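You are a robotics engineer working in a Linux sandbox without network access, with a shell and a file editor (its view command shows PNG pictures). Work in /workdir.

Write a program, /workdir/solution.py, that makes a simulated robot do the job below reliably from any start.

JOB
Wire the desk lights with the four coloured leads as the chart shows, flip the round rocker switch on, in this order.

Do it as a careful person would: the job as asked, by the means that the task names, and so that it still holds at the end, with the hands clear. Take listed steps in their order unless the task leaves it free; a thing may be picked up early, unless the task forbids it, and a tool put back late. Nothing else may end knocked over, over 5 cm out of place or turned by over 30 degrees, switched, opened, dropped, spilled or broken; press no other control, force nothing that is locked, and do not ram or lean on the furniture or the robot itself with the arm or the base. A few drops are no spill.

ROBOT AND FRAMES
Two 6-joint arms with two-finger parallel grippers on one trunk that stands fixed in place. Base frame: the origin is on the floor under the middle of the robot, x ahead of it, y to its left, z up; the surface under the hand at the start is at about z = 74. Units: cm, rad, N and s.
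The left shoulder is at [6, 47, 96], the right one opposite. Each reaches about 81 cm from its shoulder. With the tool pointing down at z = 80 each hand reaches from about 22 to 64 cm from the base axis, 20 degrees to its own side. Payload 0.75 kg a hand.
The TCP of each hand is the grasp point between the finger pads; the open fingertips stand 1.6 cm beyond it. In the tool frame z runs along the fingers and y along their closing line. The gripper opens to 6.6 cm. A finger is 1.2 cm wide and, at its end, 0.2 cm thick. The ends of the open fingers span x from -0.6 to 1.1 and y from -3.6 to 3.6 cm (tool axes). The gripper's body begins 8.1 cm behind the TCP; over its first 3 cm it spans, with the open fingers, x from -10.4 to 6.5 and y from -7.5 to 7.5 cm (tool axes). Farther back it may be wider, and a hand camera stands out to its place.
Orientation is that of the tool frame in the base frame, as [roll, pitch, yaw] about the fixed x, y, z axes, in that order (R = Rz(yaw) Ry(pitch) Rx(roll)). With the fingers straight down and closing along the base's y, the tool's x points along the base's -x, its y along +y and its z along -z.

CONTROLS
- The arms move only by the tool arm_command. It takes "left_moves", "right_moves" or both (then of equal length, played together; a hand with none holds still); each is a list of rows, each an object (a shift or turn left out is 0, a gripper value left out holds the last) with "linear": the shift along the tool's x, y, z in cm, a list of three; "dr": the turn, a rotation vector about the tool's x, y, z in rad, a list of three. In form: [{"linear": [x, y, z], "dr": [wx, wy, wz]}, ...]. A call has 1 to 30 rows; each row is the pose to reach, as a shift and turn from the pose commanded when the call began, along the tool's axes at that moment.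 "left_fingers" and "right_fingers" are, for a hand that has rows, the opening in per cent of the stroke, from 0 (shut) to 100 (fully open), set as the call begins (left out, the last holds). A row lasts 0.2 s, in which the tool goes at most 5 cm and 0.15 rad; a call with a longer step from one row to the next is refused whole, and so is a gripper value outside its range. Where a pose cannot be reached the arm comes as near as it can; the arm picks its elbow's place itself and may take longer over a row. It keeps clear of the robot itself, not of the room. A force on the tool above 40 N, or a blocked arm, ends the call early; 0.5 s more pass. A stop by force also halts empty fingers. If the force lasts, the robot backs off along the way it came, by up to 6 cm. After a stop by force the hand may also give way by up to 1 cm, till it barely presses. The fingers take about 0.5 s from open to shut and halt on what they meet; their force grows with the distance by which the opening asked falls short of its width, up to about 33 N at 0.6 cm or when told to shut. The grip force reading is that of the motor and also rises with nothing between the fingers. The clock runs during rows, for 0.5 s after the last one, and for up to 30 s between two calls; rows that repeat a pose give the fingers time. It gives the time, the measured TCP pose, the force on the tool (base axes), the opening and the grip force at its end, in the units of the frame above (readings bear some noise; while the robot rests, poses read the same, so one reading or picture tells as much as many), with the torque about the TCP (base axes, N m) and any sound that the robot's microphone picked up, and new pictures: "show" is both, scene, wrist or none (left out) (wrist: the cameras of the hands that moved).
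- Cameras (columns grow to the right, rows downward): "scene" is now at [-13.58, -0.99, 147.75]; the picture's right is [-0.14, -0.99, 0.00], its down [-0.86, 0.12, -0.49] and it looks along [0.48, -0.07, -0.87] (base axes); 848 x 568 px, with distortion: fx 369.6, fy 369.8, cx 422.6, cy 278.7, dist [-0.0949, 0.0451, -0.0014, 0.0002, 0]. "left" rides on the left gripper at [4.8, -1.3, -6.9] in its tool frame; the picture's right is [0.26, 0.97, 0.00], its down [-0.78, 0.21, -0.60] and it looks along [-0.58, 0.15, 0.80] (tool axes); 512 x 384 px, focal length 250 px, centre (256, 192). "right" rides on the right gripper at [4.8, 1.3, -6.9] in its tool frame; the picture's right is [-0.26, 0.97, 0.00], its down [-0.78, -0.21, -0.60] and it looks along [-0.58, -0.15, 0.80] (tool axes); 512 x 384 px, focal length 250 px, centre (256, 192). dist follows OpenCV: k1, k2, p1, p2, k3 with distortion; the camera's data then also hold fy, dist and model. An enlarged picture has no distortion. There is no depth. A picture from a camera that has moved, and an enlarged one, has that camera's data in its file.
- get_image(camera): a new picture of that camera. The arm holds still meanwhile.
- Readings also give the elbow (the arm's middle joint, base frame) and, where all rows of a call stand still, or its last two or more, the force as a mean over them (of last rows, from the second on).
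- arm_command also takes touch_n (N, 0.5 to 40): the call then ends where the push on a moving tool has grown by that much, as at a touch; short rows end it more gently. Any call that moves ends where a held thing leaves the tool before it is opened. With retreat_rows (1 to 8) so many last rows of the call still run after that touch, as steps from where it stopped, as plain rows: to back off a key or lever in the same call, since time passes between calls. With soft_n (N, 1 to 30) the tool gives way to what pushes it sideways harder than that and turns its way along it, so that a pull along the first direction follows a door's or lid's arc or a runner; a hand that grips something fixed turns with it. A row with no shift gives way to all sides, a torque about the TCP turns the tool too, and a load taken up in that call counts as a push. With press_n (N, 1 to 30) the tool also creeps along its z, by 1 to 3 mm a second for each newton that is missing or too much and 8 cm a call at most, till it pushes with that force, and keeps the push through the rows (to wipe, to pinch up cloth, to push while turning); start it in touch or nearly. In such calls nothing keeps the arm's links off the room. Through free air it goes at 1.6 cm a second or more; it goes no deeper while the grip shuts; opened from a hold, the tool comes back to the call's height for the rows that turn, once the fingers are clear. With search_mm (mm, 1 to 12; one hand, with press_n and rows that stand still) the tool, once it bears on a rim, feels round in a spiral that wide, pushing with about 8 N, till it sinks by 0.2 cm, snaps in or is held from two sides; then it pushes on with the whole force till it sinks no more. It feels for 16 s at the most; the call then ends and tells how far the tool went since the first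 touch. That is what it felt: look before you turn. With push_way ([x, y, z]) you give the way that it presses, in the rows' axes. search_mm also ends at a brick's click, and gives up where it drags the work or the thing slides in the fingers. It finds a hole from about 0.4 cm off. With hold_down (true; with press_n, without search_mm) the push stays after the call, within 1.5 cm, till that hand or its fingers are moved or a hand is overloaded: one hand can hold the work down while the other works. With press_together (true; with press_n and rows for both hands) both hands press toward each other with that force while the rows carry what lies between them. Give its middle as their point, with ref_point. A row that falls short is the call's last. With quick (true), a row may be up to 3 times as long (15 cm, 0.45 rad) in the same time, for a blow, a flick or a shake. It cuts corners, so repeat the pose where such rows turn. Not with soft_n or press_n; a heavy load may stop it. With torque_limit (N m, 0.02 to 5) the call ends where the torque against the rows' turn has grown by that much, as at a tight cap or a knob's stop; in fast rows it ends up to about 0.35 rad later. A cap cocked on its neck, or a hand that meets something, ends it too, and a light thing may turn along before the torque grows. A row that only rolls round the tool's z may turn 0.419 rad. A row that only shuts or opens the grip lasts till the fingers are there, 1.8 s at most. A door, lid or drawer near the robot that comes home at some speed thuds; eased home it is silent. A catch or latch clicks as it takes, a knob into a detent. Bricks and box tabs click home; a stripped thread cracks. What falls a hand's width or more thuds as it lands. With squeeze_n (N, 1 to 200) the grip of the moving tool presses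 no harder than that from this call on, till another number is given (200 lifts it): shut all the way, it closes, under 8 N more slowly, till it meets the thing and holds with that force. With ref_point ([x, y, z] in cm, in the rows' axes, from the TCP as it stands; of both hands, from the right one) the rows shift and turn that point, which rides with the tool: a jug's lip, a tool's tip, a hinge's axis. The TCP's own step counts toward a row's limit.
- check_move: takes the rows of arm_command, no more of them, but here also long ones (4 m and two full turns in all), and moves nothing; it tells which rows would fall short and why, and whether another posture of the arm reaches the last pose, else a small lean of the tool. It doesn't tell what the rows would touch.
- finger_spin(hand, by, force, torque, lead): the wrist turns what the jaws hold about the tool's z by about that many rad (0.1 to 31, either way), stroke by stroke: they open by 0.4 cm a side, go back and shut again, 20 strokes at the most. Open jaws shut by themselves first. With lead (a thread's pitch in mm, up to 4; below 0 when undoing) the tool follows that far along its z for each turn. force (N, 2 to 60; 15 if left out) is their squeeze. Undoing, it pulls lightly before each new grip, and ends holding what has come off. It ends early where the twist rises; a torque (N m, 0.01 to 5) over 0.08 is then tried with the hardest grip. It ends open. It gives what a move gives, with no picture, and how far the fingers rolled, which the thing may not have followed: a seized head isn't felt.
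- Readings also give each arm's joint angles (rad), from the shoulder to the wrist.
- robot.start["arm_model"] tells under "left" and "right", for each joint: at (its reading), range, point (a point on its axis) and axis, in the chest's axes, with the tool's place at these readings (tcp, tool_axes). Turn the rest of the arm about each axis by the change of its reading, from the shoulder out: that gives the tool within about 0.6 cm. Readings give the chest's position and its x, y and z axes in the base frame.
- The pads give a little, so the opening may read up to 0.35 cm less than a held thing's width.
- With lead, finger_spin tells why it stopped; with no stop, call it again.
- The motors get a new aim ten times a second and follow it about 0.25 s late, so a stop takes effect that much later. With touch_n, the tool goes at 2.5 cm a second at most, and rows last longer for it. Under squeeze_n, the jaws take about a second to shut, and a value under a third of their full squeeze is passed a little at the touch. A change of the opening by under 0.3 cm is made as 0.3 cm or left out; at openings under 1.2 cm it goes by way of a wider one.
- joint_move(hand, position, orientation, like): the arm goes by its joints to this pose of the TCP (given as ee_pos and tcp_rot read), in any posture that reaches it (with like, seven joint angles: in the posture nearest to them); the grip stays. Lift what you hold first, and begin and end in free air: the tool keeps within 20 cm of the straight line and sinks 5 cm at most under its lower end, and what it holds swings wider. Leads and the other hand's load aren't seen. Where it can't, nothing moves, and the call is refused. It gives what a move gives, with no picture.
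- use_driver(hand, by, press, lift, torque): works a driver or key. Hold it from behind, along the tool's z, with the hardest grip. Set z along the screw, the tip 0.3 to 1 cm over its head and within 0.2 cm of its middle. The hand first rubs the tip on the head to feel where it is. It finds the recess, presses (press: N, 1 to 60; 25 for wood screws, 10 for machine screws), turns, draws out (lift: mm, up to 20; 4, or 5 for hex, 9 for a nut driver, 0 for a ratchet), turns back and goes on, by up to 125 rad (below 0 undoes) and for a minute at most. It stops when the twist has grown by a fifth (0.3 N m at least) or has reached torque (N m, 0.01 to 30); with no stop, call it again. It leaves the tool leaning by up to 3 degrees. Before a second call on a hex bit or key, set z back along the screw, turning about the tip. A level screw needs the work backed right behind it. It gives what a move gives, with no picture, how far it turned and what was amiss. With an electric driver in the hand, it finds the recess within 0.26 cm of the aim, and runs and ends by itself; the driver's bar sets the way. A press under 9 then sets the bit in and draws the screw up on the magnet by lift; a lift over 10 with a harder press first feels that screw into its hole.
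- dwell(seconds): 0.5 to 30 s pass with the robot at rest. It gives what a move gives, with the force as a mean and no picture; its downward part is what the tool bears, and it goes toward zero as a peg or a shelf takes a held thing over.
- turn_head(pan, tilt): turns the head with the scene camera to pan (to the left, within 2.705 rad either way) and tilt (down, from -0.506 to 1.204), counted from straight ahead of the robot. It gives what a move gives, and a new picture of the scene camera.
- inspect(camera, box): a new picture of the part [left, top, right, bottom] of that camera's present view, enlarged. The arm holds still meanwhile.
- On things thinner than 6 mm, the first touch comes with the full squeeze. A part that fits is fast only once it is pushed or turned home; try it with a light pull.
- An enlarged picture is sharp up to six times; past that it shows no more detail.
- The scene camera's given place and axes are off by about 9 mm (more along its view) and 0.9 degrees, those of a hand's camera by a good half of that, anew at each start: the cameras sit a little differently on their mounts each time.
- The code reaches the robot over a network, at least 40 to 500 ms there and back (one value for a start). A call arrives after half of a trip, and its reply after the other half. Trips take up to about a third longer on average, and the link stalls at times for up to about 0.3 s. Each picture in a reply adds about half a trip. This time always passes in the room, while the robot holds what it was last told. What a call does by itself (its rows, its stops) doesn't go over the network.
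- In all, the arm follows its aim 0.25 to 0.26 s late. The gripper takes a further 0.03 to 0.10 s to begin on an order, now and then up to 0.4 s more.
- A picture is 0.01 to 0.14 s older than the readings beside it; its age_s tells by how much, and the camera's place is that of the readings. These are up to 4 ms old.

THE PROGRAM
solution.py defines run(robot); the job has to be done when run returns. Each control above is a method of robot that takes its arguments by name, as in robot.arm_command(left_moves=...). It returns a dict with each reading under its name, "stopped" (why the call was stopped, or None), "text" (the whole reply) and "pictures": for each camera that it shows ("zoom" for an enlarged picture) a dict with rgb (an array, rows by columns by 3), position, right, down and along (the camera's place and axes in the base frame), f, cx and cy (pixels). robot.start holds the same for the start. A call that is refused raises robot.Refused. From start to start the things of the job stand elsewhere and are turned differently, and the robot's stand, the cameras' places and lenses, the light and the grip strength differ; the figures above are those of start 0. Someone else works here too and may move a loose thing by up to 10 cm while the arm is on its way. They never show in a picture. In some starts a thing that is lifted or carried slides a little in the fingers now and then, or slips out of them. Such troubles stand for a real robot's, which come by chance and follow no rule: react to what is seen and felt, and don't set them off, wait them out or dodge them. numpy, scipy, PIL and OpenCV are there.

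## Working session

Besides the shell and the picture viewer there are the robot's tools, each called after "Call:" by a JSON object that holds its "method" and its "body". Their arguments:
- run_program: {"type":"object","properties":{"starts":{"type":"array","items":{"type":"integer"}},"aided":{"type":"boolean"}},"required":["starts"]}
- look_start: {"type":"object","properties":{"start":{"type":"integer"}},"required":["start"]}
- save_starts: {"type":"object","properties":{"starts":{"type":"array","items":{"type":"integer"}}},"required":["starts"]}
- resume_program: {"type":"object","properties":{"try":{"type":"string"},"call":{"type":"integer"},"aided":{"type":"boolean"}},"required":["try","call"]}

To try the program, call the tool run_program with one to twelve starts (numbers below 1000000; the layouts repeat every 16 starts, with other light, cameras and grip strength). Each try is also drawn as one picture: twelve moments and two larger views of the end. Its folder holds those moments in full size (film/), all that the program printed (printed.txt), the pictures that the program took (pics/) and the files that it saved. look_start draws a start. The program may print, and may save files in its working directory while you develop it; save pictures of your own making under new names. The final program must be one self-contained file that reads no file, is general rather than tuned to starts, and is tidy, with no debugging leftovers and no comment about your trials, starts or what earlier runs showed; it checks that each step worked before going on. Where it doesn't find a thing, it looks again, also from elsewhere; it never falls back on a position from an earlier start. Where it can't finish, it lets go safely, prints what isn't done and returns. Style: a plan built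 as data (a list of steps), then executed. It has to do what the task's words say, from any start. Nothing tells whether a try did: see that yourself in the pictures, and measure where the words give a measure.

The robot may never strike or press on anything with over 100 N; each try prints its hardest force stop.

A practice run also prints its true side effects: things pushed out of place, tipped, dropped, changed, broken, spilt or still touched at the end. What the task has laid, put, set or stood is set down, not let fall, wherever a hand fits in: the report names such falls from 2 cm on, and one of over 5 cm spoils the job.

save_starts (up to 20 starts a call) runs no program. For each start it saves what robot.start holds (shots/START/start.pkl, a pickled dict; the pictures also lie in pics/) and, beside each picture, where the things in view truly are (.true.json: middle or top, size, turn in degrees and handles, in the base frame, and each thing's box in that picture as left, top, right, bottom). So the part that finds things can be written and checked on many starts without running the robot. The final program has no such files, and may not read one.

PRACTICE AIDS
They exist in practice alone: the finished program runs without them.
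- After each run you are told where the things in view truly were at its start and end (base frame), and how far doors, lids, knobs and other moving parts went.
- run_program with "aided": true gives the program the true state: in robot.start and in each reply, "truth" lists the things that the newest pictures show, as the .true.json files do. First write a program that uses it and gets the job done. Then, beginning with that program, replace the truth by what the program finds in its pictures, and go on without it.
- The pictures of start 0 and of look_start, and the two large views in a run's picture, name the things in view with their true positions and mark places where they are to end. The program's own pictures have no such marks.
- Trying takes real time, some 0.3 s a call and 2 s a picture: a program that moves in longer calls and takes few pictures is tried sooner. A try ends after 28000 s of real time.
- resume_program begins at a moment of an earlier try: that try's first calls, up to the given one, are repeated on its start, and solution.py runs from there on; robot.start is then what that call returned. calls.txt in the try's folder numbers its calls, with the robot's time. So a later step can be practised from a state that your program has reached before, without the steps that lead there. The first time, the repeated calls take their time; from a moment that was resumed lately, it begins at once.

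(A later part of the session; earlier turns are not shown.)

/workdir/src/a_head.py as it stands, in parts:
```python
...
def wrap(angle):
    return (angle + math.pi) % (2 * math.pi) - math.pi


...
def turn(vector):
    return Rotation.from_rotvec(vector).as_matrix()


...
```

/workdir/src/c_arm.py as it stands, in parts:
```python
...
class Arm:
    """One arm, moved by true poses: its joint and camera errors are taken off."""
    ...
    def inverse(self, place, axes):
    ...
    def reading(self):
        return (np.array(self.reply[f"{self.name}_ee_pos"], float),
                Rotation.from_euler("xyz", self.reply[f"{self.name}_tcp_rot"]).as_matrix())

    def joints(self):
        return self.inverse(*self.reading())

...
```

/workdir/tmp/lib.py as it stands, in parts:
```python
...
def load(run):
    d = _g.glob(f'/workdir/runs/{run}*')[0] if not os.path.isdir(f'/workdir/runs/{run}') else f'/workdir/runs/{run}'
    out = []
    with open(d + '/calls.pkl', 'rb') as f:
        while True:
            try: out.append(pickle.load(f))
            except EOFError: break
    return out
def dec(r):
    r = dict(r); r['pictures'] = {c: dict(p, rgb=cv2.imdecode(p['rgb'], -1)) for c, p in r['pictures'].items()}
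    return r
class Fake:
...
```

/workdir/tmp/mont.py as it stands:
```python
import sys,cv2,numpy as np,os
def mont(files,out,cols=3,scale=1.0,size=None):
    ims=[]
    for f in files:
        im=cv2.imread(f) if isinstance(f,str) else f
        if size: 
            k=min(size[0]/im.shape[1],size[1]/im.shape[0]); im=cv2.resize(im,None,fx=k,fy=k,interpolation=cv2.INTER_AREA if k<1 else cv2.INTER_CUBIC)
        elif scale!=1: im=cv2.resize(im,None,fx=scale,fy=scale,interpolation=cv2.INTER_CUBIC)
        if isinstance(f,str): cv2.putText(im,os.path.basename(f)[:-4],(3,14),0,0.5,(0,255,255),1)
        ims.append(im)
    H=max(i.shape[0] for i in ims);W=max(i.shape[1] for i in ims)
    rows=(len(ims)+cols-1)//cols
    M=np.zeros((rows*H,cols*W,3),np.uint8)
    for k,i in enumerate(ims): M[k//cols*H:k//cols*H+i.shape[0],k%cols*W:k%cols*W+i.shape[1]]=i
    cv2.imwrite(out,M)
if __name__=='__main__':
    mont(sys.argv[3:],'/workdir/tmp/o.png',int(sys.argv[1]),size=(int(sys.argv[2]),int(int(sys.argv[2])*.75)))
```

Call:
{"method": "run_program", "body": {"starts": [0,9], "aided": true}}

```text
start 0: the program ran to its end; ended at 604 s after 386 calls; force stops 6, the hardest at 40 N; side effects: none; picture: runs/009_start0/film.png
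truly, at the start (base frame, cm): blue lead middle [29.4, -4.5, 74.3]; blue plug middle [41.8, -1.4, 74.7], turned -92.0 degrees; blue plug middle [41.8, -7.9, 74.7], turned -91.0 degrees; red lead middle [30.3, 8.9, 74.3]; red plug middle [41.3, 15.6, 74.7], turned -73.0 degrees; red plug middle [43.1, 9.4, 74.7], turned -73.0 degrees; green lead middle [27.5, -23.7, 74.3]; green plug middle [40.2, -24.6, 74.7], turned -108.0 degrees; green plug middle [38.2, -30.7, 74.7], turned -108.0 degrees; yellow lead middle [29.9, 36.5, 74.3]; yellow plug middle [41.9, 32.4, 74.7], turned -123.0 degrees; yellow plug middle [38.4, 27.0, 74.7], turned -123.0 degrees; round rocker switch middle [51.8, 1.5, 79.0], turned to -10.0 degrees (shut -10.0, open 10.0); wiring chart middle [65.2, -1.4, 87.3], turned -91.0 degrees
truly, at the end (base frame, cm): blue lead middle [42.0, 26.5, 77.3]; blue plug middle [46.5, 23.8, 76.4], turned 90.0 degrees; blue plug middle [46.4, 36.9, 76.4], turned -87.0 degrees; red lead middle [37.9, -12.5, 74.8]; red plug middle [46.5, -1.7, 76.4], turned -91.0 degrees; red plug middle [46.4, -31.9, 76.4], turned -93.0 degrees; green lead middle [37.1, -2.9, 75.3]; green plug middle [46.5, 14.2, 76.5], turned -89.0 degrees; green plug middle [46.5, -15.5, 76.4], turned -90.0 degrees; yellow lead middle [33.9, 12.4, 74.8]; yellow plug middle [46.5, 19.0, 76.4], turned -90.0 degrees; yellow plug middle [46.5, 4.7, 76.4], turned -91.0 degrees; round rocker switch middle [51.8, 1.4, 79.0], turned to 10.0 degrees (shut -10.0, open 10.0); hinge tub middle [59.5, 60.0, 77.4], turned -90.0 degrees; try square middle [67.6, 43.6, 74.7], turned -85.0 degrees
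truly, parts that move: round rocker switch turns from -10 (shut) to 10 (open) degrees: -10 at the start, -10 to 10 on the way, 10 at the end
Trying to plug the blue lead into socket 2 from the left: the fingers did not close on the blue plug alone
The lights are wired and switched on.
real 864

start 9: the program ran to its end; ended at 591 s after 390 calls; force stops 3, the hardest at 40 N; side effects: none; picture: runs/009_start9/film.png
truly, at the start (base frame, cm): blue lead middle [33.5, -8.5, 74.3]; blue plug middle [46.3, -7.8, 74.7], turned -101.0 degrees; blue plug middle [45.0, -14.1, 74.7], turned -101.0 degrees; red lead middle [36.3, 7.3, 74.3]; red plug middle [49.0, 9.0, 74.7], turned -97.0 degrees; red plug middle [48.2, 2.6, 74.7], turned -97.0 degrees; green lead middle [36.1, -24.9, 74.3]; green plug middle [48.8, -23.3, 74.7], turned -98.0 degrees; green plug middle [47.9, -29.7, 74.7], turned -98.0 degrees; yellow lead middle [30.3, 32.1, 74.3]; yellow plug middle [43.0, 34.0, 74.7], turned -96.0 degrees; yellow plug middle [42.3, 27.6, 74.7], turned -96.0 degrees; round rocker switch middle [56.8, 1.5, 79.0], turned to -10.0 degrees (shut -10.0, open 10.0); wiring chart middle [70.1, 6.5, 87.3], turned -90.0 degrees; try square middle [72.6, 43.6, 74.7], turned -85.0 degrees
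truly, at the end (base frame, cm): blue lead middle [38.8, 29.7, 75.0]; blue plug middle [51.5, 37.0, 76.4], turned -90.0 degrees; blue plug middle [51.5, 23.8, 76.5], turned -90.0 degrees; red lead middle [40.4, -14.6, 75.1]; red plug middle [51.4, -1.8, 76.4], turned -89.0 degrees; red plug middle [51.4, -32.0, 76.4], turned -90.0 degrees; green lead middle [40.0, -0.6, 74.9]; green plug middle [51.4, 14.2, 76.3], turned -90.0 degrees; green plug middle [51.5, -15.5, 76.4], turned -90.0 degrees; yellow lead middle [39.1, 13.1, 74.8]; yellow plug middle [51.5, 19.0, 76.4], turned -91.0 degrees; yellow plug middle [51.5, 4.7, 76.4], turned -90.0 degrees; round rocker switch middle [56.8, 1.4, 79.0], turned to 10.0 degrees (shut -10.0, open 10.0); hinge tub middle [64.5, 60.0, 77.4], turned -90.0 degrees
truly, parts that move: round rocker switch turns from -10 (shut) to 10 (open) degrees: -10 at the start, -10 to 10 on the way, 10 at the end
The lights are wired and switched on.
real 891
```

```bash
cd /workdir; cut -c1-210 runs/009_start0/log.txt | head -120
```

```text
[57]   calibrate -> {'right': 360, 'scene': 304, 'left': 380}
[66]   survey -> <red [41.11 15.75 74.99] 20 fit 0.86> <red [42.95  9.6  75.  ] 20 fit 0.85> <yellow [41.89 32.52 74.99] -30 fit 0.91> <yellow [38.29 27.17 74.99] -30 fit 0.90> <green [ 40.17 -24.53  75.02] -20
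[66]   find_leads -> (('blue', 'blue', 'yellow', 'green', 'yellow', 'red', 'green', 'red'), [7, 5, 4, 2, 0, 1, 3, 6], array([ 47.84,  37.15,  76.64,  47.84, -31.89,  76.67]))
[66] plug_in 7 0
[69]   survey -> <red [41.11 15.75 74.99] 20 fit 0.86> <red [43.    9.61 75.  ] 20 fit 0.84> gaps {}
[69] pick left <red [43.    9.61 75.  ] 20 fit 0.84> 0.35 0
[71]   landing_for -> <red [42.98  9.61 74.99] 17 fit 0.96> (0, np.False_)
[74]   grip -> 0 width 1.27 miss [-0.02  0.14  0.12]
[75] lay_down left <red [40.84  3.   75.  ] 15 fit 0.00>
[78]   grip -> 2.4 width 2.38 miss [-0.1   0.07 -0.09]
[85]   survey -> <red [41.11 15.75 74.99] 20 fit 0.86> <red [40.86  2.96 75.  ] 10 fit 0.85> gaps {}
[85] pick right <red [40.86  2.96 75.  ] 10 fit 0.85> 0.35 0
[87]   landing_for -> <red [40.79  2.88 75.  ] 6 fit 0.96> (0, np.False_)
[93]   grip -> 0 width 1.3 miss [-0.12 -0.12 -0.36]
[94] insert right 7
[97]   measure_hold -> [ 0.15 -0.    1.58] pitch 19.1
[99] press {'force': 22, 'search_mm': 4} miss [-0.02 -0.03 -0.02] pose [ 0.   19.11  0.  ]
   [call 100] STOP stopped in row 5 (right hand): it sank and bears again, or is held from two sides; the commanded pose is now the measured one
   [call 100] heard: snap
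[100]   press -> snap went [0.91, -0.08, 0.26] at [ 46.39 -31.86  78.49] t 139.1
[101]   grip -> 2.4 width 2.38 miss [ 0.01  0.   -0.01]
[108]   survey -> <red [40.43  9.4  75.  ] 80 fit 0.89> gaps {7: -0.06}
[108] plug_in 5 0
[111]   survey -> <red [40.43  9.4  75.  ] 80 fit 0.89> gaps {7: -0.05}
[111] pick left <red [40.43  9.4  75.  ] 80 fit 0.89> 0.44 0
[113]   landing_for -> <red [40.42  9.38 74.99] 82 fit 0.96> (0, np.False_)
[117]   grip -> 0 width 1.3 miss [ 0.05 -0.    0.11]
[118] insert left 5
[121]   measure_hold -> [-0.06  0.    1.14] pitch 24.8
[123] press {'force': 22, 'search_mm': 4} miss [0.04 0.05 0.03] pose [ 0.   24.77  0.  ]
   [call 124] STOP stopped in row 5 (left hand): the force on the tool passed its limit at 40 N (the readings are from after the stop); the commanded pose is now the measured one
   [call 124] heard: snap
[124]   press -> snap went [0.98, 0.08, 0.21] at [45.91 -1.67 77.86] t 179.0
[125]   grip -> 2.4 width 2.38 miss [-0.23  0.12 -0.46]
[132]   survey ->  gaps {5: -0.12, 7: -0.03}
[132] plug_in 4 0
[135]   survey -> <yellow [41.89 32.52 74.99] -30 fit 0.91> <yellow [38.29 27.17 74.99] -30 fit 0.90> gaps {}
[135] pick left <yellow [38.29 27.17 74.99] -30 fit 0.90> 0.17 0
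[137]   landing_for -> <yellow [38.33 27.15 74.98] -33 fit 0.96> (0, np.False_)
[142]   grip -> 0 width 1.27 miss [-0.16  0.22 -0.15]
[143] insert left 4
[146]   measure_hold -> [0.19 0.   1.34] pitch 9.6
[150] press {'force': 22, 'search_mm': 4} miss [-0.07  0.12 -0.3 ] pose [0.   9.63 0.  ]
[151]   press ->  went [0.05, 0.07, -1.1] at [45.56  4.04 78.27] t 224.1
[151] press {'force': 30, 'rows': 15} miss [0. 0. 0.] pose [-4.17  7.81 -0.75]
   [call 152] STOP stopped in row 7 (left hand): the force on the tool passed its limit at 40 N (the readings are from after the stop); the commanded pose is now the measured one
[152]   press ->  went None at [45.58  3.08 77.94] t 226.1
[155]   measure_hold -> [0.18 0.   1.39] pitch 8.0
[159] press {'force': 22, 'search_mm': 6} miss [-0.22 -0.17 -0.03] pose [0.   7.98 0.  ]
   [call 160] STOP stopped in row 5 (left hand): the force on the tool passed its limit at 40 N (the readings are from after the stop); the commanded pose is now the measured one
[160]   press ->  went [0.73, 0.11, 0.62] at [46.27  4.82 78.25] t 244.0
[160] press {'force': 30, 'rows': 15} miss [0. 0. 0.] pose [-3.45  3.03  2.48]
   [call 161] STOP stopped in row 6 (left hand): the force on the tool passed its limit at 40 N (the readings are from after the stop); the commanded pose is now the measured one
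   [call 161] heard: snap
[161]   press -> snap went None at [46.68  4.69 78.09] t 245.7
[162]   grip -> 2.4 width 2.4 miss [ 0.24 -0.27  0.44]
[169]   survey -> <yellow [42.02 31.8  74.99] 50 fit 0.85> gaps {4: -0.11}
[169] plug_in 2 0
[172]   survey -> <yellow [42.02 31.8  74.99] 50 fit 0.85> gaps {4: -0.11}
[172] pick left <yellow [42.02 31.8  74.99] 50 fit 0.85> 0.35 0
[174]   landing_for -> <yellow [42.07 31.72 74.97] 47 fit 0.96> (0, np.False_)
[180]   grip -> 0 width 1.27 miss [-0.09  0.01 -0.14]
[181] insert left 2
[184]   measure_hold -> [0.04 0.   1.39] pitch 21.2
[185] press {'force': 22, 'search_mm': 4} miss [-0.02 -0.01  0.06] pose [ 0.   21.24  0.  ]
   [call 186] STOP stopped in row 5 (left hand): it sank and bears again, or is held from two sides; the commanded pose is now the measured one
   [call 186] heard: snap
[186]   press -> snap went [0.86, 0.1, 0.07] at [46.07 19.07 77.94] t 283.4
[187]   grip -> 2.4 width 2.38 miss [-0.01  0.04  0.  ]
[194]   survey ->  gaps {2: -0.07, 4: -0.1}
[194] plug_in 0 0
[197]   survey -> <blue [40.55 -8.51 75.  ] 20 fit 0.88> <blue [ 37.03 -24.84  75.02] -30 fit 0.71> gaps {}
[197] pick right <blue [40.55 -8.51 75.  ] 20 fit 0.88> 0.35 0
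[199]   landing_for -> <blue [40.59 -8.53 75.  ] 17 fit 0.96> (0, np.False_)
[202]   grip -> 0 width 1.27 miss [-0.06 -0.   -0.04]
[203] lay_down right <blue [28.84 -1.5  75.01] 0 fit 0.00>
[206]   grip -> 2.4 width 2.38 miss [ 0.04 -0.08 -0.05]
[213]   survey -> <blue [29.94  0.27 75.  ] 40 fit 0.89> <blue [ 36.65 -24.85  75.02] -30 fit 0.77> gaps {}
[213] pick left <blue [29.94  0.27 75.  ] 40 fit 0.89> 0.26 0
[215]   landing_for -> <blue [29.7   0.39 75.  ] 35 fit 0.97> (0, np.True_)
[221]   grip -> 0 width 1.3 miss [ 0.02  0.13 -0.19]
[223] insert left 0
[226]   measure_hold -> [-0.13  0.    1.28] pitch 21.8
[228] press {'force': 22, 'search_mm': 4} miss [-0.08  0.01 -0.02] pose [ 0.   17.51  0.  ]
[229]   press ->  went [0.03, -0.36, -0.27] at [45.2  36.89 76.97] t 356.7
[229] press {'force': 30, 'rows': 15} miss [0. 0. 0.] pose [ 0.67 15.39  0.65]
   [call 230] STOP stopped in row 8 (left hand): the force on the tool passed its limit at 40 N (the readings are from after the stop); the commanded pose is now the measured one
[230]   press ->  went None at [45.29 36.79 76.34] t 358.8
[233]   measure_hold -> [-0.11  0.    1.23] pitch 22.9
[235] press {'force': 22, 'search_mm': 6} miss [-0.03 -0.07 -0.02] pose [ 0.   18.42  0.  ]
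[236]   press ->  went [0.03, -0.75, -0.24] at [45.21 36.62 77.02] t 382.0
[236] press {'force': 30, 'rows': 15} miss [0. 0. 0.] pose [ 1.28 16.19  1.  ]
   [call 237] STOP stopped in row 7 (left hand): the force on the tool passed its limit at 40 N (the readings are from after the stop); the commanded pose is now the measured one
[237]   press ->  went None at [45.28 36.39 76.28] t 384.0
[240]   measure_hold -> [-0.1   0.    1.21] pitch 22.9
[241] press {'force': 22, 'search_mm': 8} miss [-0.12 -0.   -0.06] pose [ 0.   18.43  0.  ]
   [call 242] STOP stopped in row 5 (left hand): it sank and bears again, or is held from two sides; the commanded pose is now the measured one
   [call 242] heard: snap
[242]   press -> snap went [0.81, -0.03, 0.07] at [46.06 37.1  77.8 ] t 393.1
[243]   grip -> 2.4 width 2.38 miss [-0.06 -0.06 -0.02]
[253]   survey -> <blue [22.75  5.77 75.  ] -150 fit 0.45> gaps {0: -0.13}
[253] plug_in 1 0
[259]   survey -> <blue [22.75  5.77 75.  ] -150 fit 0.45> gaps {0: -0.13}
[259] pick left <blue [22.75  5.77 75.  ] -150 fit 0.45> 0.35 0
[262]   landing_for -> <blue [21.73  5.45 75.  ] 30 fit 0.87> (0, np.True_)
   [call 263] left hand out of reach, approached as far as the arm can: row 11 (row 11: the arm would meet the robot's body; short by 0.1 cm and 0.07 rad)
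   [call 265] left hand out of reach, approached as far as the arm can: row 1 (row 1: the arm would meet the robot's body; short by 0.8 cm and 0.035 rad)
   [call 268] left hand out of reach, approached as far as the arm can: row 1 (row 1: the arm would meet the robot's body; short by 0.6 cm and 0.0 rad)
[269]   grip -> 0 width 0.0 miss [-0.75 -1.49 -2.77]
[270]   grip -> 2.4 width 2.38 miss [-0.93 -1.55 -2.8 ]
Trying to plug the blue lead into socket 2 from the left: the fingers did not close on the blue plug alone
   [call 272] left hand out of reach, approached as far as the arm can: row 6 (row 6: the arm is stretched; short by 0.6 cm and 0.0 rad)
[273] plug_in 1 1
[279]   survey -> <blue [22.75  5.77 75.  ] -150 fit 0.45> gaps {0: -0.13}
[279] pick left <blue [22.75  5.77 75.  ] -150 fit 0.45> 0.35 1
[282]   landing_for -> <blue [21.24  5.15 74.99] -150 fit 0.97> (0, np.False_)
[288]   grip -> 0 width 1.3 miss [-0.25 -0.12  0.11]
[289] insert left 1
[293]   measure_hold -> [-0.34  0.    1.66] pitch 21.4
[294] press {'force': 22, 'search_mm': 4} miss [-0.06  0.02 -0.01] pose [ 0.   21.42  0.  ]
```

View /workdir/runs/009_start0/film.png

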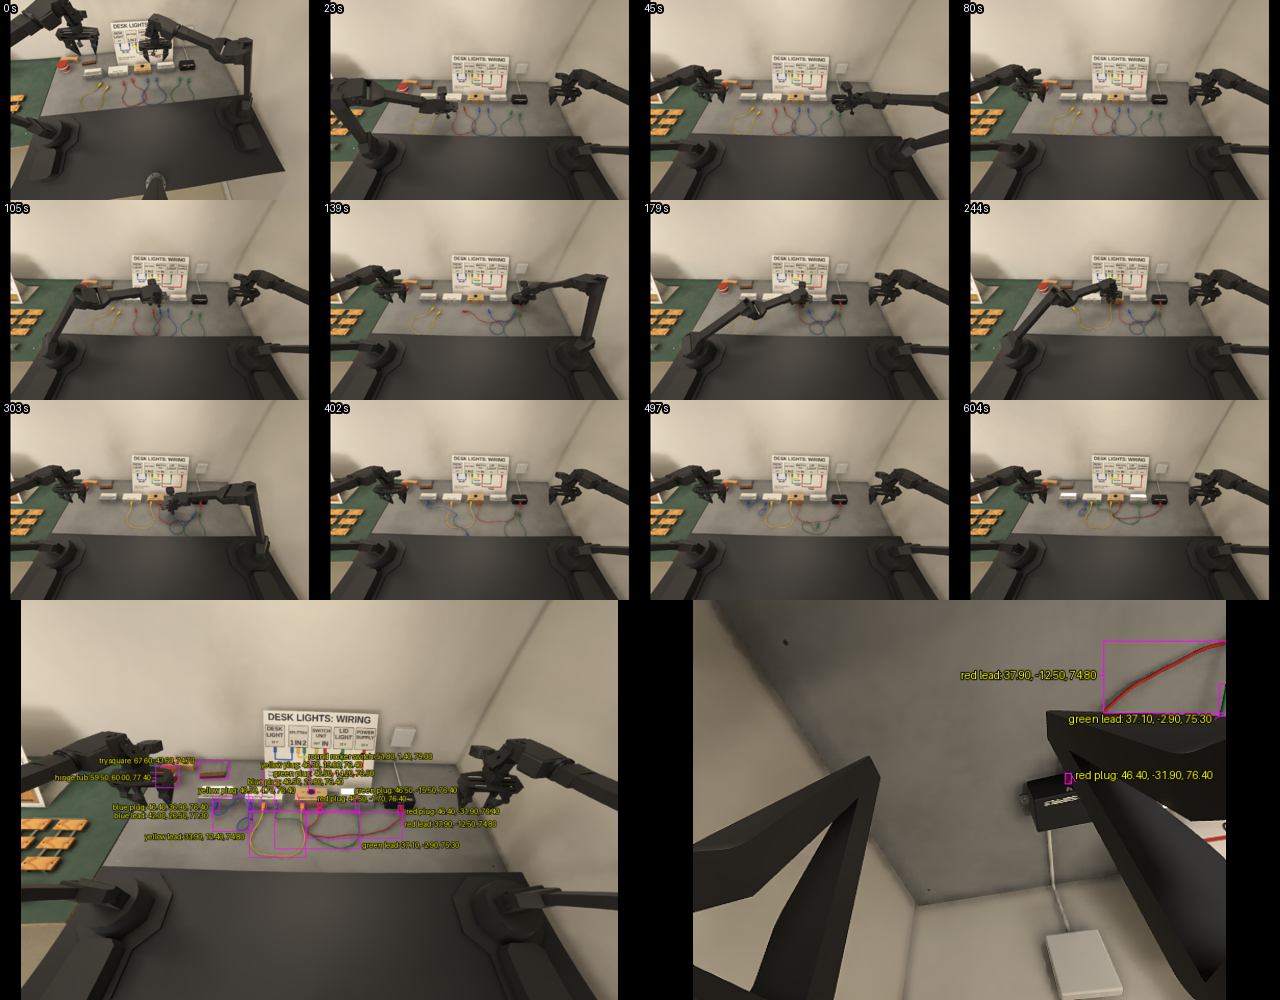

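```bash
cd /workdir; cat > tmp/sl.sh <<'EOF'
#!/bin/bash
# short log
sed -e 's/; the commanded pose is now the measured one//; s/(the readings are from after the stop)//; s/stopped in row [0-9]* ([a-z]* hand): //; s/np\.//g; s/  */ /g' /workdir/runs/$1/log.txt | grep -v 'heard: snap\|grip -> 2.4\|it sank and bears\|plug_in . 0' | cut -c1-${2:-170}
EOF
chmod +x tmp/sl.sh; tmp/sl.sh 009_start0 | sed -n '/^\[294\]/,$p' | grep -v 'survey\|landing'; echo; tmp/sl.sh 009_start9 | grep 'press\|STOP\|hold\|insert\|Try\|grip\|reach'
```

```text
[294] press {'force': 22, 'search_mm': 4} miss [-0.06 0.02 -0.01] pose [ 0. 21.42 0. ]
[295] press -> snap went [0.84, 0.08, 0.08] at [45.61 23.88 78.07] t 464.8
[306] pick right <green [ 40.11 -27.32 75.02] -20 fit 0.86> 0.35 0
[312] grip -> 0 width 1.3 miss [ 0.1 0.12 -0.21]
[313] lay_down right <green [25.84 -7.5 75.01] 0 fit 0.00>
 [call 315] right hand out of reach, approached as far as the arm can: row 1 (row 1: the arm would meet the robot's body; short by 0.8 cm and 0.0 rad)
[323] pick left <green [ 29.74 -13.97 75.02] -30 fit 0.85> 0.52 0
[331] grip -> 0 width 1.3 miss [-0.11 0.33 -0.36]
 [call 332] left hand out of reach, approached as far as the arm can: row 5 (row 5: the arm would meet the robot's body; short by 0.8 cm and 0.0 rad)
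[333] insert left 3
[336] measure_hold -> [0.37 0. 1.47] pitch 30.8
[339] press {'force': 22, 'search_mm': 4} miss [-0.06 0.04 -0.06] pose [ 0. 30.81 0. ]
[340] press -> snap went [0.98, -0.04, -0.22] at [46.12 14.35 78.15] t 526.5
[351] pick right <green [ 35.01 -22.57 75.02] -70 fit 0.88> 0.35 0
[356] grip -> 0 width 1.27 miss [ 0.03 0.16 -0. ]
[357] insert right 6
[360] measure_hold -> [ 0.03 -0. 1.32] pitch 20.6
[361] press {'force': 22, 'search_mm': 4} miss [0.12 0.01 0.02] pose [ 0. 20.62 0. ]
[362] press -> snap went [0.9, -0.04, 0.13] at [ 46.19 -15.31 77.91] t 573.5
[373] switch_on 0
[380] press {'rows': 20} miss [-0.08 -0.04 -0.04] pose [-44.96 36. 0. ]
 [call 381] heard: click, click
[381] press -> click, click went None at [51.32 0.89 81.18] t 596.8
right_elbow: [0.9, -47.8, 126.2]
left joints allow a turn about the tool's z of: [2.967, -2.967]
chest position: [-0.02, 0.01, 96.02]
chest axes: [[1.0, 0.0, 0.0003], [0.0, 1.0, -0.0001], [-0.0003, 0.0001, 1.0]]
head pan, tilt: [-0.002, 0.848]
heard: click, click
stops so far: 6, the hardest at 40 N [51.34 1.77 79.05] (array([51.49, 1.57, 79.05]), array([ 0., -1., -0.])) (array([51.34, 1.77, 79.05]), array([ 0., -1., -0.])) [ 0.31
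The lights are wired and switched on.

[77] grip -> 0 width 1.27 miss [-0.09 -0.08 -0.42]
[95] grip -> 0 width 1.27 miss [-0.09 -0.09 -0.24]
[96] insert right 7
[99] measure_hold -> [ 0.11 -0. 1.33] pitch 20.0
[101] press {'force': 22, 'search_mm': 4} miss [-0.07 -0.01 -0.01] pose [-0.09 19.99 0. ]
[102] press -> snap went [0.87, -0.11, 0.07] at [ 50.59 -32.1 77.75] t 133.4
[120] grip -> 0 width 1.27 miss [-0.08 0.06 0.06]
[121] insert right 5
[124] measure_hold -> [-0.04 -0. 1.12] pitch 26.4
[128] press {'force': 22, 'search_mm': 4} miss [0.05 0.05 0.24] pose [-0.09 26.43 0. ]
[129] press -> went [0.07, 0.06, -0.47] at [49.39 -0.96 78.05] t 181.1
[132] measure_hold -> [-0.04 -0. 1.11] pitch 26.2
[136] press {'force': 22, 'search_mm': 6} miss [-0.68 0.15 -0.05] pose [-0.09 26.18 0. ]
[137] press -> snap went [0.73, 0.11, 0.09] at [50.28 -1.75 77.5 ] t 193.7
[154] grip -> 0 width 1.27 miss [-0.14 -0.12 -0.01]
[155] insert left 4
[158] measure_hold -> [0.06 0. 1.13] pitch 15.8
[161] press {'force': 22, 'search_mm': 4} miss [-0.09 -0.04 0.03] pose [-0.09 15.8 0. ]
[162] press -> went [0.06, -0.03, -0.53] at [49.72 3.75 78.43] t 236.6
[162] press {'force': 30, 'rows': 15} miss [0. 0. 0.] pose [-4.26 13.64 -0.46]
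 [call 163] STOP the force on the tool passed its limit at 40 N 
[163] press -> went None at [49.72 3.16 77.89] t 238.1
[166] measure_hold -> [0.06 0. 1.14] pitch 16.2
[170] press {'force': 22, 'search_mm': 6} miss [-0. 0.05 -0.14] pose [-0.09 16.17 0. ]
[171] press -> snap went [0.87, 0.03, 0.13] at [50.67 4.52 77.6 ] t 250.7
[190] grip -> 0 width 1.27 miss [-0.2 -0.04 0.02]
[191] insert left 2
[194] measure_hold -> [0.02 0. 1.18] pitch 21.3
[197] press {'force': 22, 'search_mm': 4} miss [0.06 0.03 0.05] pose [-0.09 21.29 0. ]
[198] press -> went [0.07, -0.41, 0.12] at [49.58 18.48 77.03] t 298.7
[198] press {'force': 30, 'rows': 15} miss [0. 0. 0.] pose [ 0.07 18.58 1.16]
 [call 199] STOP the force on the tool passed its limit at 40 N 
[199] press -> went None at [49.6 17.32 76.13] t 301.9
[202] measure_hold -> [0.02 0. 1.2 ] pitch 19.8
[206] press {'force': 22, 'search_mm': 6} miss [ 0. -0.08 0.09] pose [-0.09 19.81 0. ]
[207] press -> snap went [1.07, 0.0, 0.48] at [50.63 18.95 77.42] t 326.5
[226] grip -> 0 width 1.27 miss [ 0.02 -0.2 -0.02]
[245] grip -> 0 width 1.27 miss [-0.04 0.14 -0.5 ]
[247] insert left 0
[250] measure_hold -> [0.22 0. 1.58] pitch 14.9
[252] press {'force': 22, 'search_mm': 4} miss [ 0.02 -0.03 0. ] pose [-0.09 14.94 0. ]
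[253] press -> went [0.21, -0.33, 0.04] at [50.07 36.84 77.64] t 401.7
[253] press {'force': 30, 'rows': 15} miss [0. 0. 0.] pose [ 0.87 12.14 0.79]
 [call 254] STOP the force on the tool passed its limit at 40 N 
[254] press -> snap went None at [51.04 36.85 77.77] t 403.6
[273] grip -> 0 width 1.27 miss [ 0. 0.22 -0.3 ]
[274] insert left 1
[277] measure_hold -> [0.78 0. 1.24] pitch 16.4
[279] press {'force': 22, 'search_mm': 4} miss [-0.09 -0. -0.04] pose [-0.09 16.42 0. ]
[280] press -> snap went [0.74, -0.01, 0.06] at [51.34 23.67 77.81] t 437.4
[299] grip -> 0 width 1.29 miss [-0.11 -0.28 -0.18]
[318] grip -> 0 width 1.27 miss [0.06 0.08 0.04]
[335] grip -> 0 width 1.27 miss [ 0.02 0.06 -0.04]
[336] insert left 3
[339] measure_hold -> [-0.03 0. 1.12] pitch 16.4
[342] press {'force': 22, 'search_mm': 4} miss [-0.01 0.06 -0.02] pose [-0.09 16.37 0. ]
[343] press -> snap went [0.83, 0.19, 0.02] at [50.5 14.09 77.33] t 525.6
[361] grip -> 0 width 1.27 miss [ 0.13 -0. -0.07]
[362] insert right 6
[365] measure_hold -> [-0.1 -0. 1.39] pitch 18.1
[367] press {'force': 22, 'search_mm': 4} miss [ 0.04 -0.06 0.01] pose [-0.09 18.07 0. ]
[368] press -> snap went [0.84, -0.06, 0.1] at [ 50.39 -15.51 77.75] t 563.8
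[384] press {'rows': 20} miss [ 0.04 -0.05 0.04] pose [-42.5 36. 0. ]
[385] press -> click, click went None at [55.82 0.58 81.02] t 584.1
```

```bash
cd /workdir; cat > tmp/t8.py <<'EOF'
exec(open('/workdir/tmp/lib.py').read())
def moves(run,name):
    calls=load(run); robot=Fake(calls); a=Arm(robot,name); cmd=None; out=[]; prev=None
    for i,(n,kw,r) in enumerate(calls):
        if n=='joint_move' and kw['hand']==name:
            cmd=(np.array(kw['position']),Rotation.from_euler('xyz',kw['orientation']).as_matrix()); a.reply=r; prev=(a.inverse(*cmd),a.joints())
        if n=='arm_command' and f'{name}_moves' in kw:
            a.reply=r
            if r['stopped'] or 'press_n' in kw or 'out of reach' in r['text']: cmd=None
            if cmd is None: continue
            rows=[a.inverse(cmd[0]+cmd[1]@m.get('linear',[0,0,0]),cmd[1]@turn(m.get('dr',[0,0,0]))) for m in kw[f'{name}_moves']]
            m=kw[f'{name}_moves'][-1]; cmd=(cmd[0]+cmd[1]@m.get('linear',[0,0,0]),cmd[1]@turn(m.get('dr',[0,0,0])))
            q=a.joints(); seq=[prev[0]]+rows
            out.append(dict(i=i,d=wrap(rows[-1]-q),dq=q-prev[1],dc=rows[-1]-prev[0],last=seq[-1]-seq[max(0,len(seq)-3)],q=q,n=len(rows),z=a.reading()[0][2],grip=not kw[f'{name}_moves'][0]))
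            prev=(rows[-1],q)
    return out
if __name__=='__main__':
  np.set_printoptions(precision=1)
  for run in sys.argv[1:]:
    for name in('left','right'):
        M=[m for m in moves(run,name) if m['z']>76.5 and not m['grip']]
        print(run,name,len(M))
        for k in range(6):
            S=[m for m in M if abs(m['dq'][k])>.006 and np.sign(m['last'][k])==np.sign(m['dq'][k]) and abs(m['last'][k])>.001]
            A=np.array([[1,np.sign(m['dq'][k]),m['last'][k],(np.sin(m['q'][1])-.6)] for m in S]); b=np.array([m['d'][k] for m in S])*1000
            c=np.linalg.lstsq(A,b,rcond=None)[0]; print('  j',k,'sag,lag,speed,posture',c,'rms %.1f'%np.std(A@c-b),len(S))
  M=moves(sys.argv[1],'left')
  for m in M:
    if 135<m['i']<151 or 220<m['i']<229: print(m['i'],m['n'],'dcmd',m['dc']*1000,'dq',m['dq']*1000,'d',m['d']*1000)
EOF
python3 tmp/t8.py 009_start0 009_start9
```

```text
009_start0 left 83
  j 0 sag,lag,speed,posture [ 0.4  2.   3.8 -1. ] rms 2.1 34
  j 1 sag,lag,speed,posture [-19.4  14.8 -16.6 -14.6] rms 4.4 57
  j 2 sag,lag,speed,posture [-7.5  3.3 74.5 -6.9] rms 5.8 48
  j 3 sag,lag,speed,posture [ 2.1  2.2 18.9  3.4] rms 4.7 49
  j 4 sag,lag,speed,posture [0.9 2.4 4.8 0.3] rms 5.4 51
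  j 5 sag,lag,speed,posture [ 0.3  0.8 26.6  1.2] rms 5.0 56
009_start0 right 42
  j 0 sag,lag,speed,posture [-2.1  3.3 -9.  -6.9] rms 2.3 21
  j 1 sag,lag,speed,posture [-19.1  14.1 -51.3 -16.9] rms 3.5 36
  j 2 sag,lag,speed,posture [-6.3  6.2 27.6  0.9] rms 5.3 22
  j 3 sag,lag,speed,posture [-0.3  0.1 84.   1.7] rms 5.3 33
  j 4 sag,lag,speed,posture [-0.5  1.5 33.4  0.5] rms 4.2 29
  j 5 sag,lag,speed,posture [ -3.1   1.2  49.7 -14.9] rms 6.2 35
009_start9 left 79
  j 0 sag,lag,speed,posture [ 0.1  1.6 13.4  0.4] rms 2.7 31
  j 1 sag,lag,speed,posture [-19.8  17.  -47.8 -15.8] rms 4.3 52
  j 2 sag,lag,speed,posture [ -7.1   2.5 115.3   0.6] rms 4.9 45
  j 3 sag,lag,speed,posture [ 1.2  2.8 -8.1 -0.1] rms 3.6 42
  j 4 sag,lag,speed,posture [-0.2  0.9 47.2 -1.1] rms 3.7 49
  j 5 sag,lag,speed,posture [ -0.2   4.1 -10.1   1.1] rms 4.4 56
009_start9 right 73
  j 0 sag,lag,speed,posture [ 0.7  1.3 20.1  0.8] rms 1.7 30
  j 1 sag,lag,speed,posture [-20.4  15.1  -1.7 -19.9] rms 5.3 48
  j 2 sag,lag,speed,posture [-7.8  6.4 31.1 -0. ] rms 5.5 40
  j 3 sag,lag,speed,posture [ 1.1  2.5 56.1  0.7] rms 10.2 53
  j 4 sag,lag,speed,posture [ 0.8  1.4 62.8  2.2] rms 4.8 55
  j 5 sag,lag,speed,posture [ 0.3  2.3 18.1 -0.8] rms 8.2 57
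136 10 dcmd [-392.4  655.   -70.6    9.9 -740.9  121.3] dq [-399.   656.7  -83.7   17.8 -739.   111.8] d [-0.9 -3.5 -0.6 -2.9 -1.9 -0.6]
138 1 dcmd [  9.5  72.5  26.2 -21.5 -94.2  78.3] dq [   8.8   74.9   28.9  -19.9 -100.7   74.8] d [-0.2 -5.9 -3.2 -4.5  4.5  2.8]
139 1 dcmd [-6.6  0.3 -0.5 -1.9 10.3 -8.7] dq [-0.2  1.7  3.  -3.4  9.3  0.5] d [-6.6 -7.3 -6.7 -3.   5.5 -6.4]
140 1 dcmd [ -2.5  -0.9 -14.6   0.4  -8.2  -3. ] dq [ -0.4   0.6  -4.2 -11.5  -2.4   5.1] d [ -8.6  -8.7 -17.    8.9  -0.2 -14.5]
141 6 dcmd [ -0.3  70.1 -13.2   4.8 -57.    1.1] dq [ -2.   67.7 -19.6  -3.1 -52.2   2.7] d [ -7.   -6.3 -10.6  16.8  -5.  -16.1]
142 3 dcmd [0. 0. 0. 0. 0. 0.] dq [-1.2 -0.1 -0.  -0.6 -1.9  1.4] d [ -5.8  -6.3 -10.6  17.3  -3.1 -17.5]
143 4 dcmd [  -0.  -109.2   -4.3    2.    95.6   -2.2] dq [ -7.  -86.4   0.5  23.9  85.4 -28.1] d [  1.2 -29.1 -15.5  -4.6   7.1   8.4]
144 13 dcmd [ -355.9   542.7  -960.1   170.3   511.5 -1018.4] dq [ -355.8   522.3  -963.7   166.1   516.1 -1011.7] d [  1.1  -8.7 -12.   -0.4   2.4   1.7]
145 2 dcmd [ 14.6  25.5 -44.3  -3.6  16.4  18.9] dq [ 14.6  24.  -39.5  -1.6  12.1  16.8] d [  1.1  -7.3 -16.8  -2.4   6.8   3.8]
147 4 dcmd [ 25.6  39.2 -83.3 -16.2  46.8  39.7] dq [ 24.5  40.5 -82.7 -20.8  45.8  41.7] d [  2.2  -8.6 -17.4   2.2   7.7   1.8]
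148 1 dcmd [ 1.6 -1.1 -0.2  9.4  0.8 -0.6] dq [ 0.6  0.6 -4.8  3.5  5.3  0.3] d [  3.2 -10.3 -12.9   8.2   3.3   0.9]
149 1 dcmd [  1.1 -25.5  15.1   1.   -8.9  -0.8] dq [  0.9   0.3  15.1   9.1 -10.2  -0.7] d [  3.3 -36.1 -12.9   0.2   4.6   0.8]
150 1 dcmd [  0.4  -1.7 -19.4 -11.3  10.2  -0.3] dq [  0.1  -0.7 -25.   -8.5  20.    0.4] d [  3.6 -37.1  -7.3  -2.6  -5.2   0.1]
221 3 dcmd [0. 0. 0. 0. 0. 0.] dq [-0.3  1.3 -0.8  1.8  1.   0.8] d [ 0.9 -4.9 -7.4  5.   2.4 -3.5]
222 6 dcmd [-75.2  34.3 -93.1 -19.1  68.  -52.1] dq [-68.1  27.9 -65.4 -14.2  51.2 -54.6] d [ -6.1   1.5 -35.1   0.1  19.2  -1. ]
223 4 dcmd [ -0.  -76.6  -5.   -5.3  55.5  21.9] dq [ -3.6 -26.6 -37.9  -7.5  78.6  19.1] d [ -2.5 -48.5  -2.2   2.3  -3.9   1.8]
224 21 dcmd [ 968.3 -523.8 1110.7  -38.  -897.7 1474.4] dq [ 968.3 -567.6 1119.5  -39.9 -904.5 1481.6] d [ -2.5  -4.7 -11.    4.2   2.9  -5.4]
225 2 dcmd [  9.1  33.4 -36.7  -7.6  -4.   16.2] dq [  2.   31.8 -40.2   6.8   4.7  -3.7] d [  4.6  -3.   -7.4 -10.2  -5.8  14.5]
227 4 dcmd [  7.4  23.9  -9.6  60.  -43.1 -49.7] dq [  8.5  22.1  -8.1  37.6 -45.4 -21.1] d [  3.5  -1.2  -8.8  12.2  -3.6 -14.1]
228 1 dcmd [  0.5   2.2  15.6  19.4 -11.9 -22.7] dq [  2.2   3.9   2.5  11.5  -7.7 -21.5] d [  1.8  -2.9   4.3  20.1  -7.8 -15.4]
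```

```bash
cd /workdir; cat > tmp/t9.py <<'EOF'
exec(open('/workdir/tmp/lib.py').read())
calls=load('009_start0'); a=Arm(Fake(calls),'left'); D=[];P=[]
np.set_printoptions(precision=1)
for i,(n,kw,r) in enumerate(calls):
    if n=='arm_command' and 'left_moves' in kw:
        a.reply=r; j=np.array(r['left_joint angles'])[[0,1,3,4,5,6]]; q=a.joints()
        D.append(np.r_[j,q]); 
D=np.array(D)
for k in range(6):
    c=np.polyfit(D[:,k],D[:,6+k],1); print(k,c.round(4).tolist(),'rms mrad %.2f'%(np.std(np.polyval(c,D[:,k])-D[:,6+k])*1000))
print(calls[139][2]['text'][:700])
EOF
python3 tmp/t9.py
```

```text
0 [-1.0002, 0.0001] rms mrad 0.66
1 [0.9999, 0.0001] rms mrad 1.11
2 [0.9993, 0.0014] rms mrad 1.91
3 [-1.0024, 0.0] rms mrad 1.51
4 [0.9996, -0.0003] rms mrad 1.54
5 [-1.0006, -0.0006] rms mrad 1.82
time_s: 194.5
left_ee_pos: [37.9, 27.88, 78.11]
left_tcp_rot: [-3.107, 0.175, 2.648]
left_force: [-0.6, 1.2, 1.6]
left_torque: [-0.03, -0.14, -0.01]
left_grip_width: 2.38
left_grip_force: 0.1
left_joint angles: [0.524, 0.358, 0.0, 2.155, 0.07, 0.456, -0.033]
left_elbow: [19.91, 39.0, 121.99]
right_ee_pos: [29.86, -42.84, 98.34]
right_tcp_rot: [3.115, 0.023, -3.108]
right_force: [0.1, 0.8, -0.1]
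right_torque: [0.02, 0.0, 0.02]
right_grip_width: 6.55
right_grip_force: 0.0
right_joint angles: [0.154, -0.368, 0.0, 2.204, 0.024, 1.281, 0.113]
right_elbow: [0.8, -47.78, 126.11]
left joints allow a turn about the tool's z of: [2.967, -2.967]
chest position: [0.01, -0.0, 96.02]
chest axes: [[1.0, 0.
```

```bash
cd /workdir; cat > tmp/t9.py <<'EOF'
exec(open('/workdir/tmp/lib.py').read())
calls=load('009_start0'); a=Arm(Fake(calls),'left'); D=[];P=[]
np.set_printoptions(precision=1)
last=None
for i,(n,kw,r) in enumerate(calls):
    if 'left_ee_pos' in r and 136<=i<=150:
        a.reply=r; j=np.array(r['left_joint angles'])[[0,1,3,4,5,6]]*[-1,1,1,-1,1,-1]; q=a.joints()
        if last is not None: print(i,n[:7],'dj',(j-last[0])*1000,'dq',(q-last[1])*1000)
        last=(j,q)
# idle arm
a=Arm(Fake(calls),'right'); J=[];Q=[]
for i,(n,kw,r) in enumerate(calls):
    if 'right_ee_pos' in r and 110<=i<=190:
        a.reply=r; J.append(np.array(r['right_joint angles'])[[0,1,3,4,5,6]]); Q.append(a.joints())
np.set_printoptions(precision=2)
print(np.std(np.diff(J,axis=0),0)*707,np.std(np.diff(Q,axis=0),0)*707)
print((np.array(J)[::6]-J[0]).T*1000)
EOF
python3 tmp/t9.py
```

```text
138 arm_com dj [  8.  77.  26. -22. -98.  75.] dq [   8.8   74.9   28.9  -19.9 -100.7   74.8]
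139 arm_com dj [ 0.  2.  3. -4.  9.  2.] dq [-0.2  1.7  3.  -3.4  9.3  0.5]
140 arm_com dj [-1.  0. -3. -7. -4.  2.] dq [ -0.4   0.6  -4.2 -11.5  -2.4   5.1]
141 arm_com dj [ -2.  66. -19.  -3. -52.   2.] dq [ -2.   67.7 -19.6  -3.1 -52.2   2.7]
142 arm_com dj [-2.  0.  0.  0.  0.  0.] dq [-1.2 -0.1 -0.  -0.6 -1.9  1.4]
143 arm_com dj [ -5. -85.   0.  19.  83. -21.] dq [ -7.  -86.4   0.5  23.9  85.4 -28.1]
144 arm_com dj [ -356.   521.  -962.   169.   514. -1016.] dq [ -355.8   522.3  -963.7   166.1   516.1 -1011.7]
145 arm_com dj [ 14.  25. -42.  -3.  15.  17.] dq [ 14.6  24.  -39.5  -1.6  12.1  16.8]
147 arm_com dj [ 24.  40. -82. -19.  44.  41.] dq [ 24.5  40.5 -82.7 -20.8  45.8  41.7]
148 arm_com dj [ 0.  2. -5.  3.  7.  0.] dq [ 0.6  0.6 -4.8  3.5  5.3  0.3]
149 arm_com dj [  2.   0.  16.  10. -11.   0.] dq [  0.9   0.3  15.1   9.1 -10.2  -0.7]
150 arm_com dj [  0.  -2. -25. -10.  20.   0.] dq [  0.1  -0.7 -25.   -8.5  20.    0.4]
[0.2  0.2  0.18 0.09 0.26 0.09] [0.14 0.19 0.21 0.12 0.3  0.28]
[[ 0.  2.  2.  2.  2.  3.  3.  3.  3.  3.]
 [ 0.  0.  2.  2.  2.  3.  3.  3.  3.  3.]
 [ 0. -2. -2. -2. -2. -2. -2. -2. -2. -2.]
 [ 0.  0.  0.  0.  0. -1. -1. -1. -1. -1.]
 [ 0.  2.  2.  2.  2.  4.  4.  4.  4.  4.]
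 [ 0.  0.  1.  1.  1.  1.  1.  1.  1.  1.]]
```

```bash
cd /workdir; cat > tmp/tm.py <<'EOF'
exec(open('/workdir/tmp/lib.py').read())
import collections
calls=load(sys.argv[1]); T=collections.Counter();N=collections.Counter();R=collections.Counter()
L=[l.split() for l in open(f'runs/{sys.argv[1]}/calls.txt')]
t=0
for (n,kw,r),l in zip(calls[1:],L):
    k=n+(' press' if 'press_n' in kw else '')+(' '+kw['camera'] if 'camera' in kw else '')
    T[k]+=float(l[1])-t; t=float(l[1]); N[k]+=1; R[k]+=len(kw.get('left_moves',kw.get('right_moves',[])))*.2
for k in T: print(k,N[k],round(T[k]),round(R[k]))
print(' '.join(f'{l[0]}:{l[2][:3]}:{float(l[1])-float(p[1]):.1f}' for p,l in zip(L[65:110],L[66:111])))
a=Arm(Fake(calls),'right'); print(a.joints(), calls[0][2]['right_joint angles'])
a.reply=calls[100][2]; print(a.joints(), a.reply['right_joint angles'])
EOF
python3 tmp/tm.py 009_start0; python3 - <<'EOF'
exec(open('/workdir/tmp/lib.py').read())
calls=load('009_start0'); print([ (i,kw) for i,(n,kw,r) in enumerate(calls) if n=='inspect'][-1], [i for i,(n,kw,r) in enumerate(calls) if n=='inspect' and 240<i<285])
I=[i for i,(n,kw,r) in enumerate(calls) if n=='inspect']
ims=[cv2.cvtColor(dec(calls[i][2])['pictures']['zoom']['rgb'],4) for i in (195,196,255,258,371,I[-1]) if calls[i][0]=='inspect']
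mont(ims,'tmp/o.png',3,size=(640,430))
EOF
```

```text
arm_command 225 417 246
joint_move 19 19 0
turn_head 1 1 0
inspect scene 81 25 0
get_image left 10 1 0
get_image right 10 2 0
inspect left 18 2 0
inspect right 6 1 0
arm_command press 16 135 27
67:s:1.3 68:s:0.3 69:s:0.3 70:s:4.0 71:s:0.1 72:s:1.3 73:s:1.9 74:s:1.4 75:s:1.5 76:s:2.0 77:s:1.5 78:s:1.4 79:s:1.7 80:s:1.4 81:s:3.1 82:s:0.8 83:s:0.2 84:s:0.2 85:s:0.3 86:s:4.4 87:s:0.1 88:s:1.9 89:s:0.8 90:s:0.9 91:s:0.8 92:s:1.9 93:s:1.4 94:s:1.5 95:s:4.2 96:s:0.9 97:s:0.1 98:s:1.6 99:s:1.0 100:s:7.7 101:s:1.8 102:s:1.7 103:s:1.0 104:s:2.1 105:s:0.9 106:s:0.1 107:s:0.3 108:s:0.5 109:s:0.5 110:s:0.3 111:s:0.3
[0.96 0.52 0.99 0.   1.65 0.95] [0.956, 0.522, 0.0, 0.984, 0.002, 1.653, 0.949]
[ 0.41  0.46  1.96 -0.23  0.5   0.57] [0.407, 0.461, 0.0, 1.96, -0.229, 0.501, 0.567]
(386, {'camera': 'scene', 'box': [182, 129, 606, 413]}) [248, 249, 250, 251, 252, 253, 254, 255, 256, 257, 258, 259, 262, 274, 275, 276, 277, 278, 279, 282]
```

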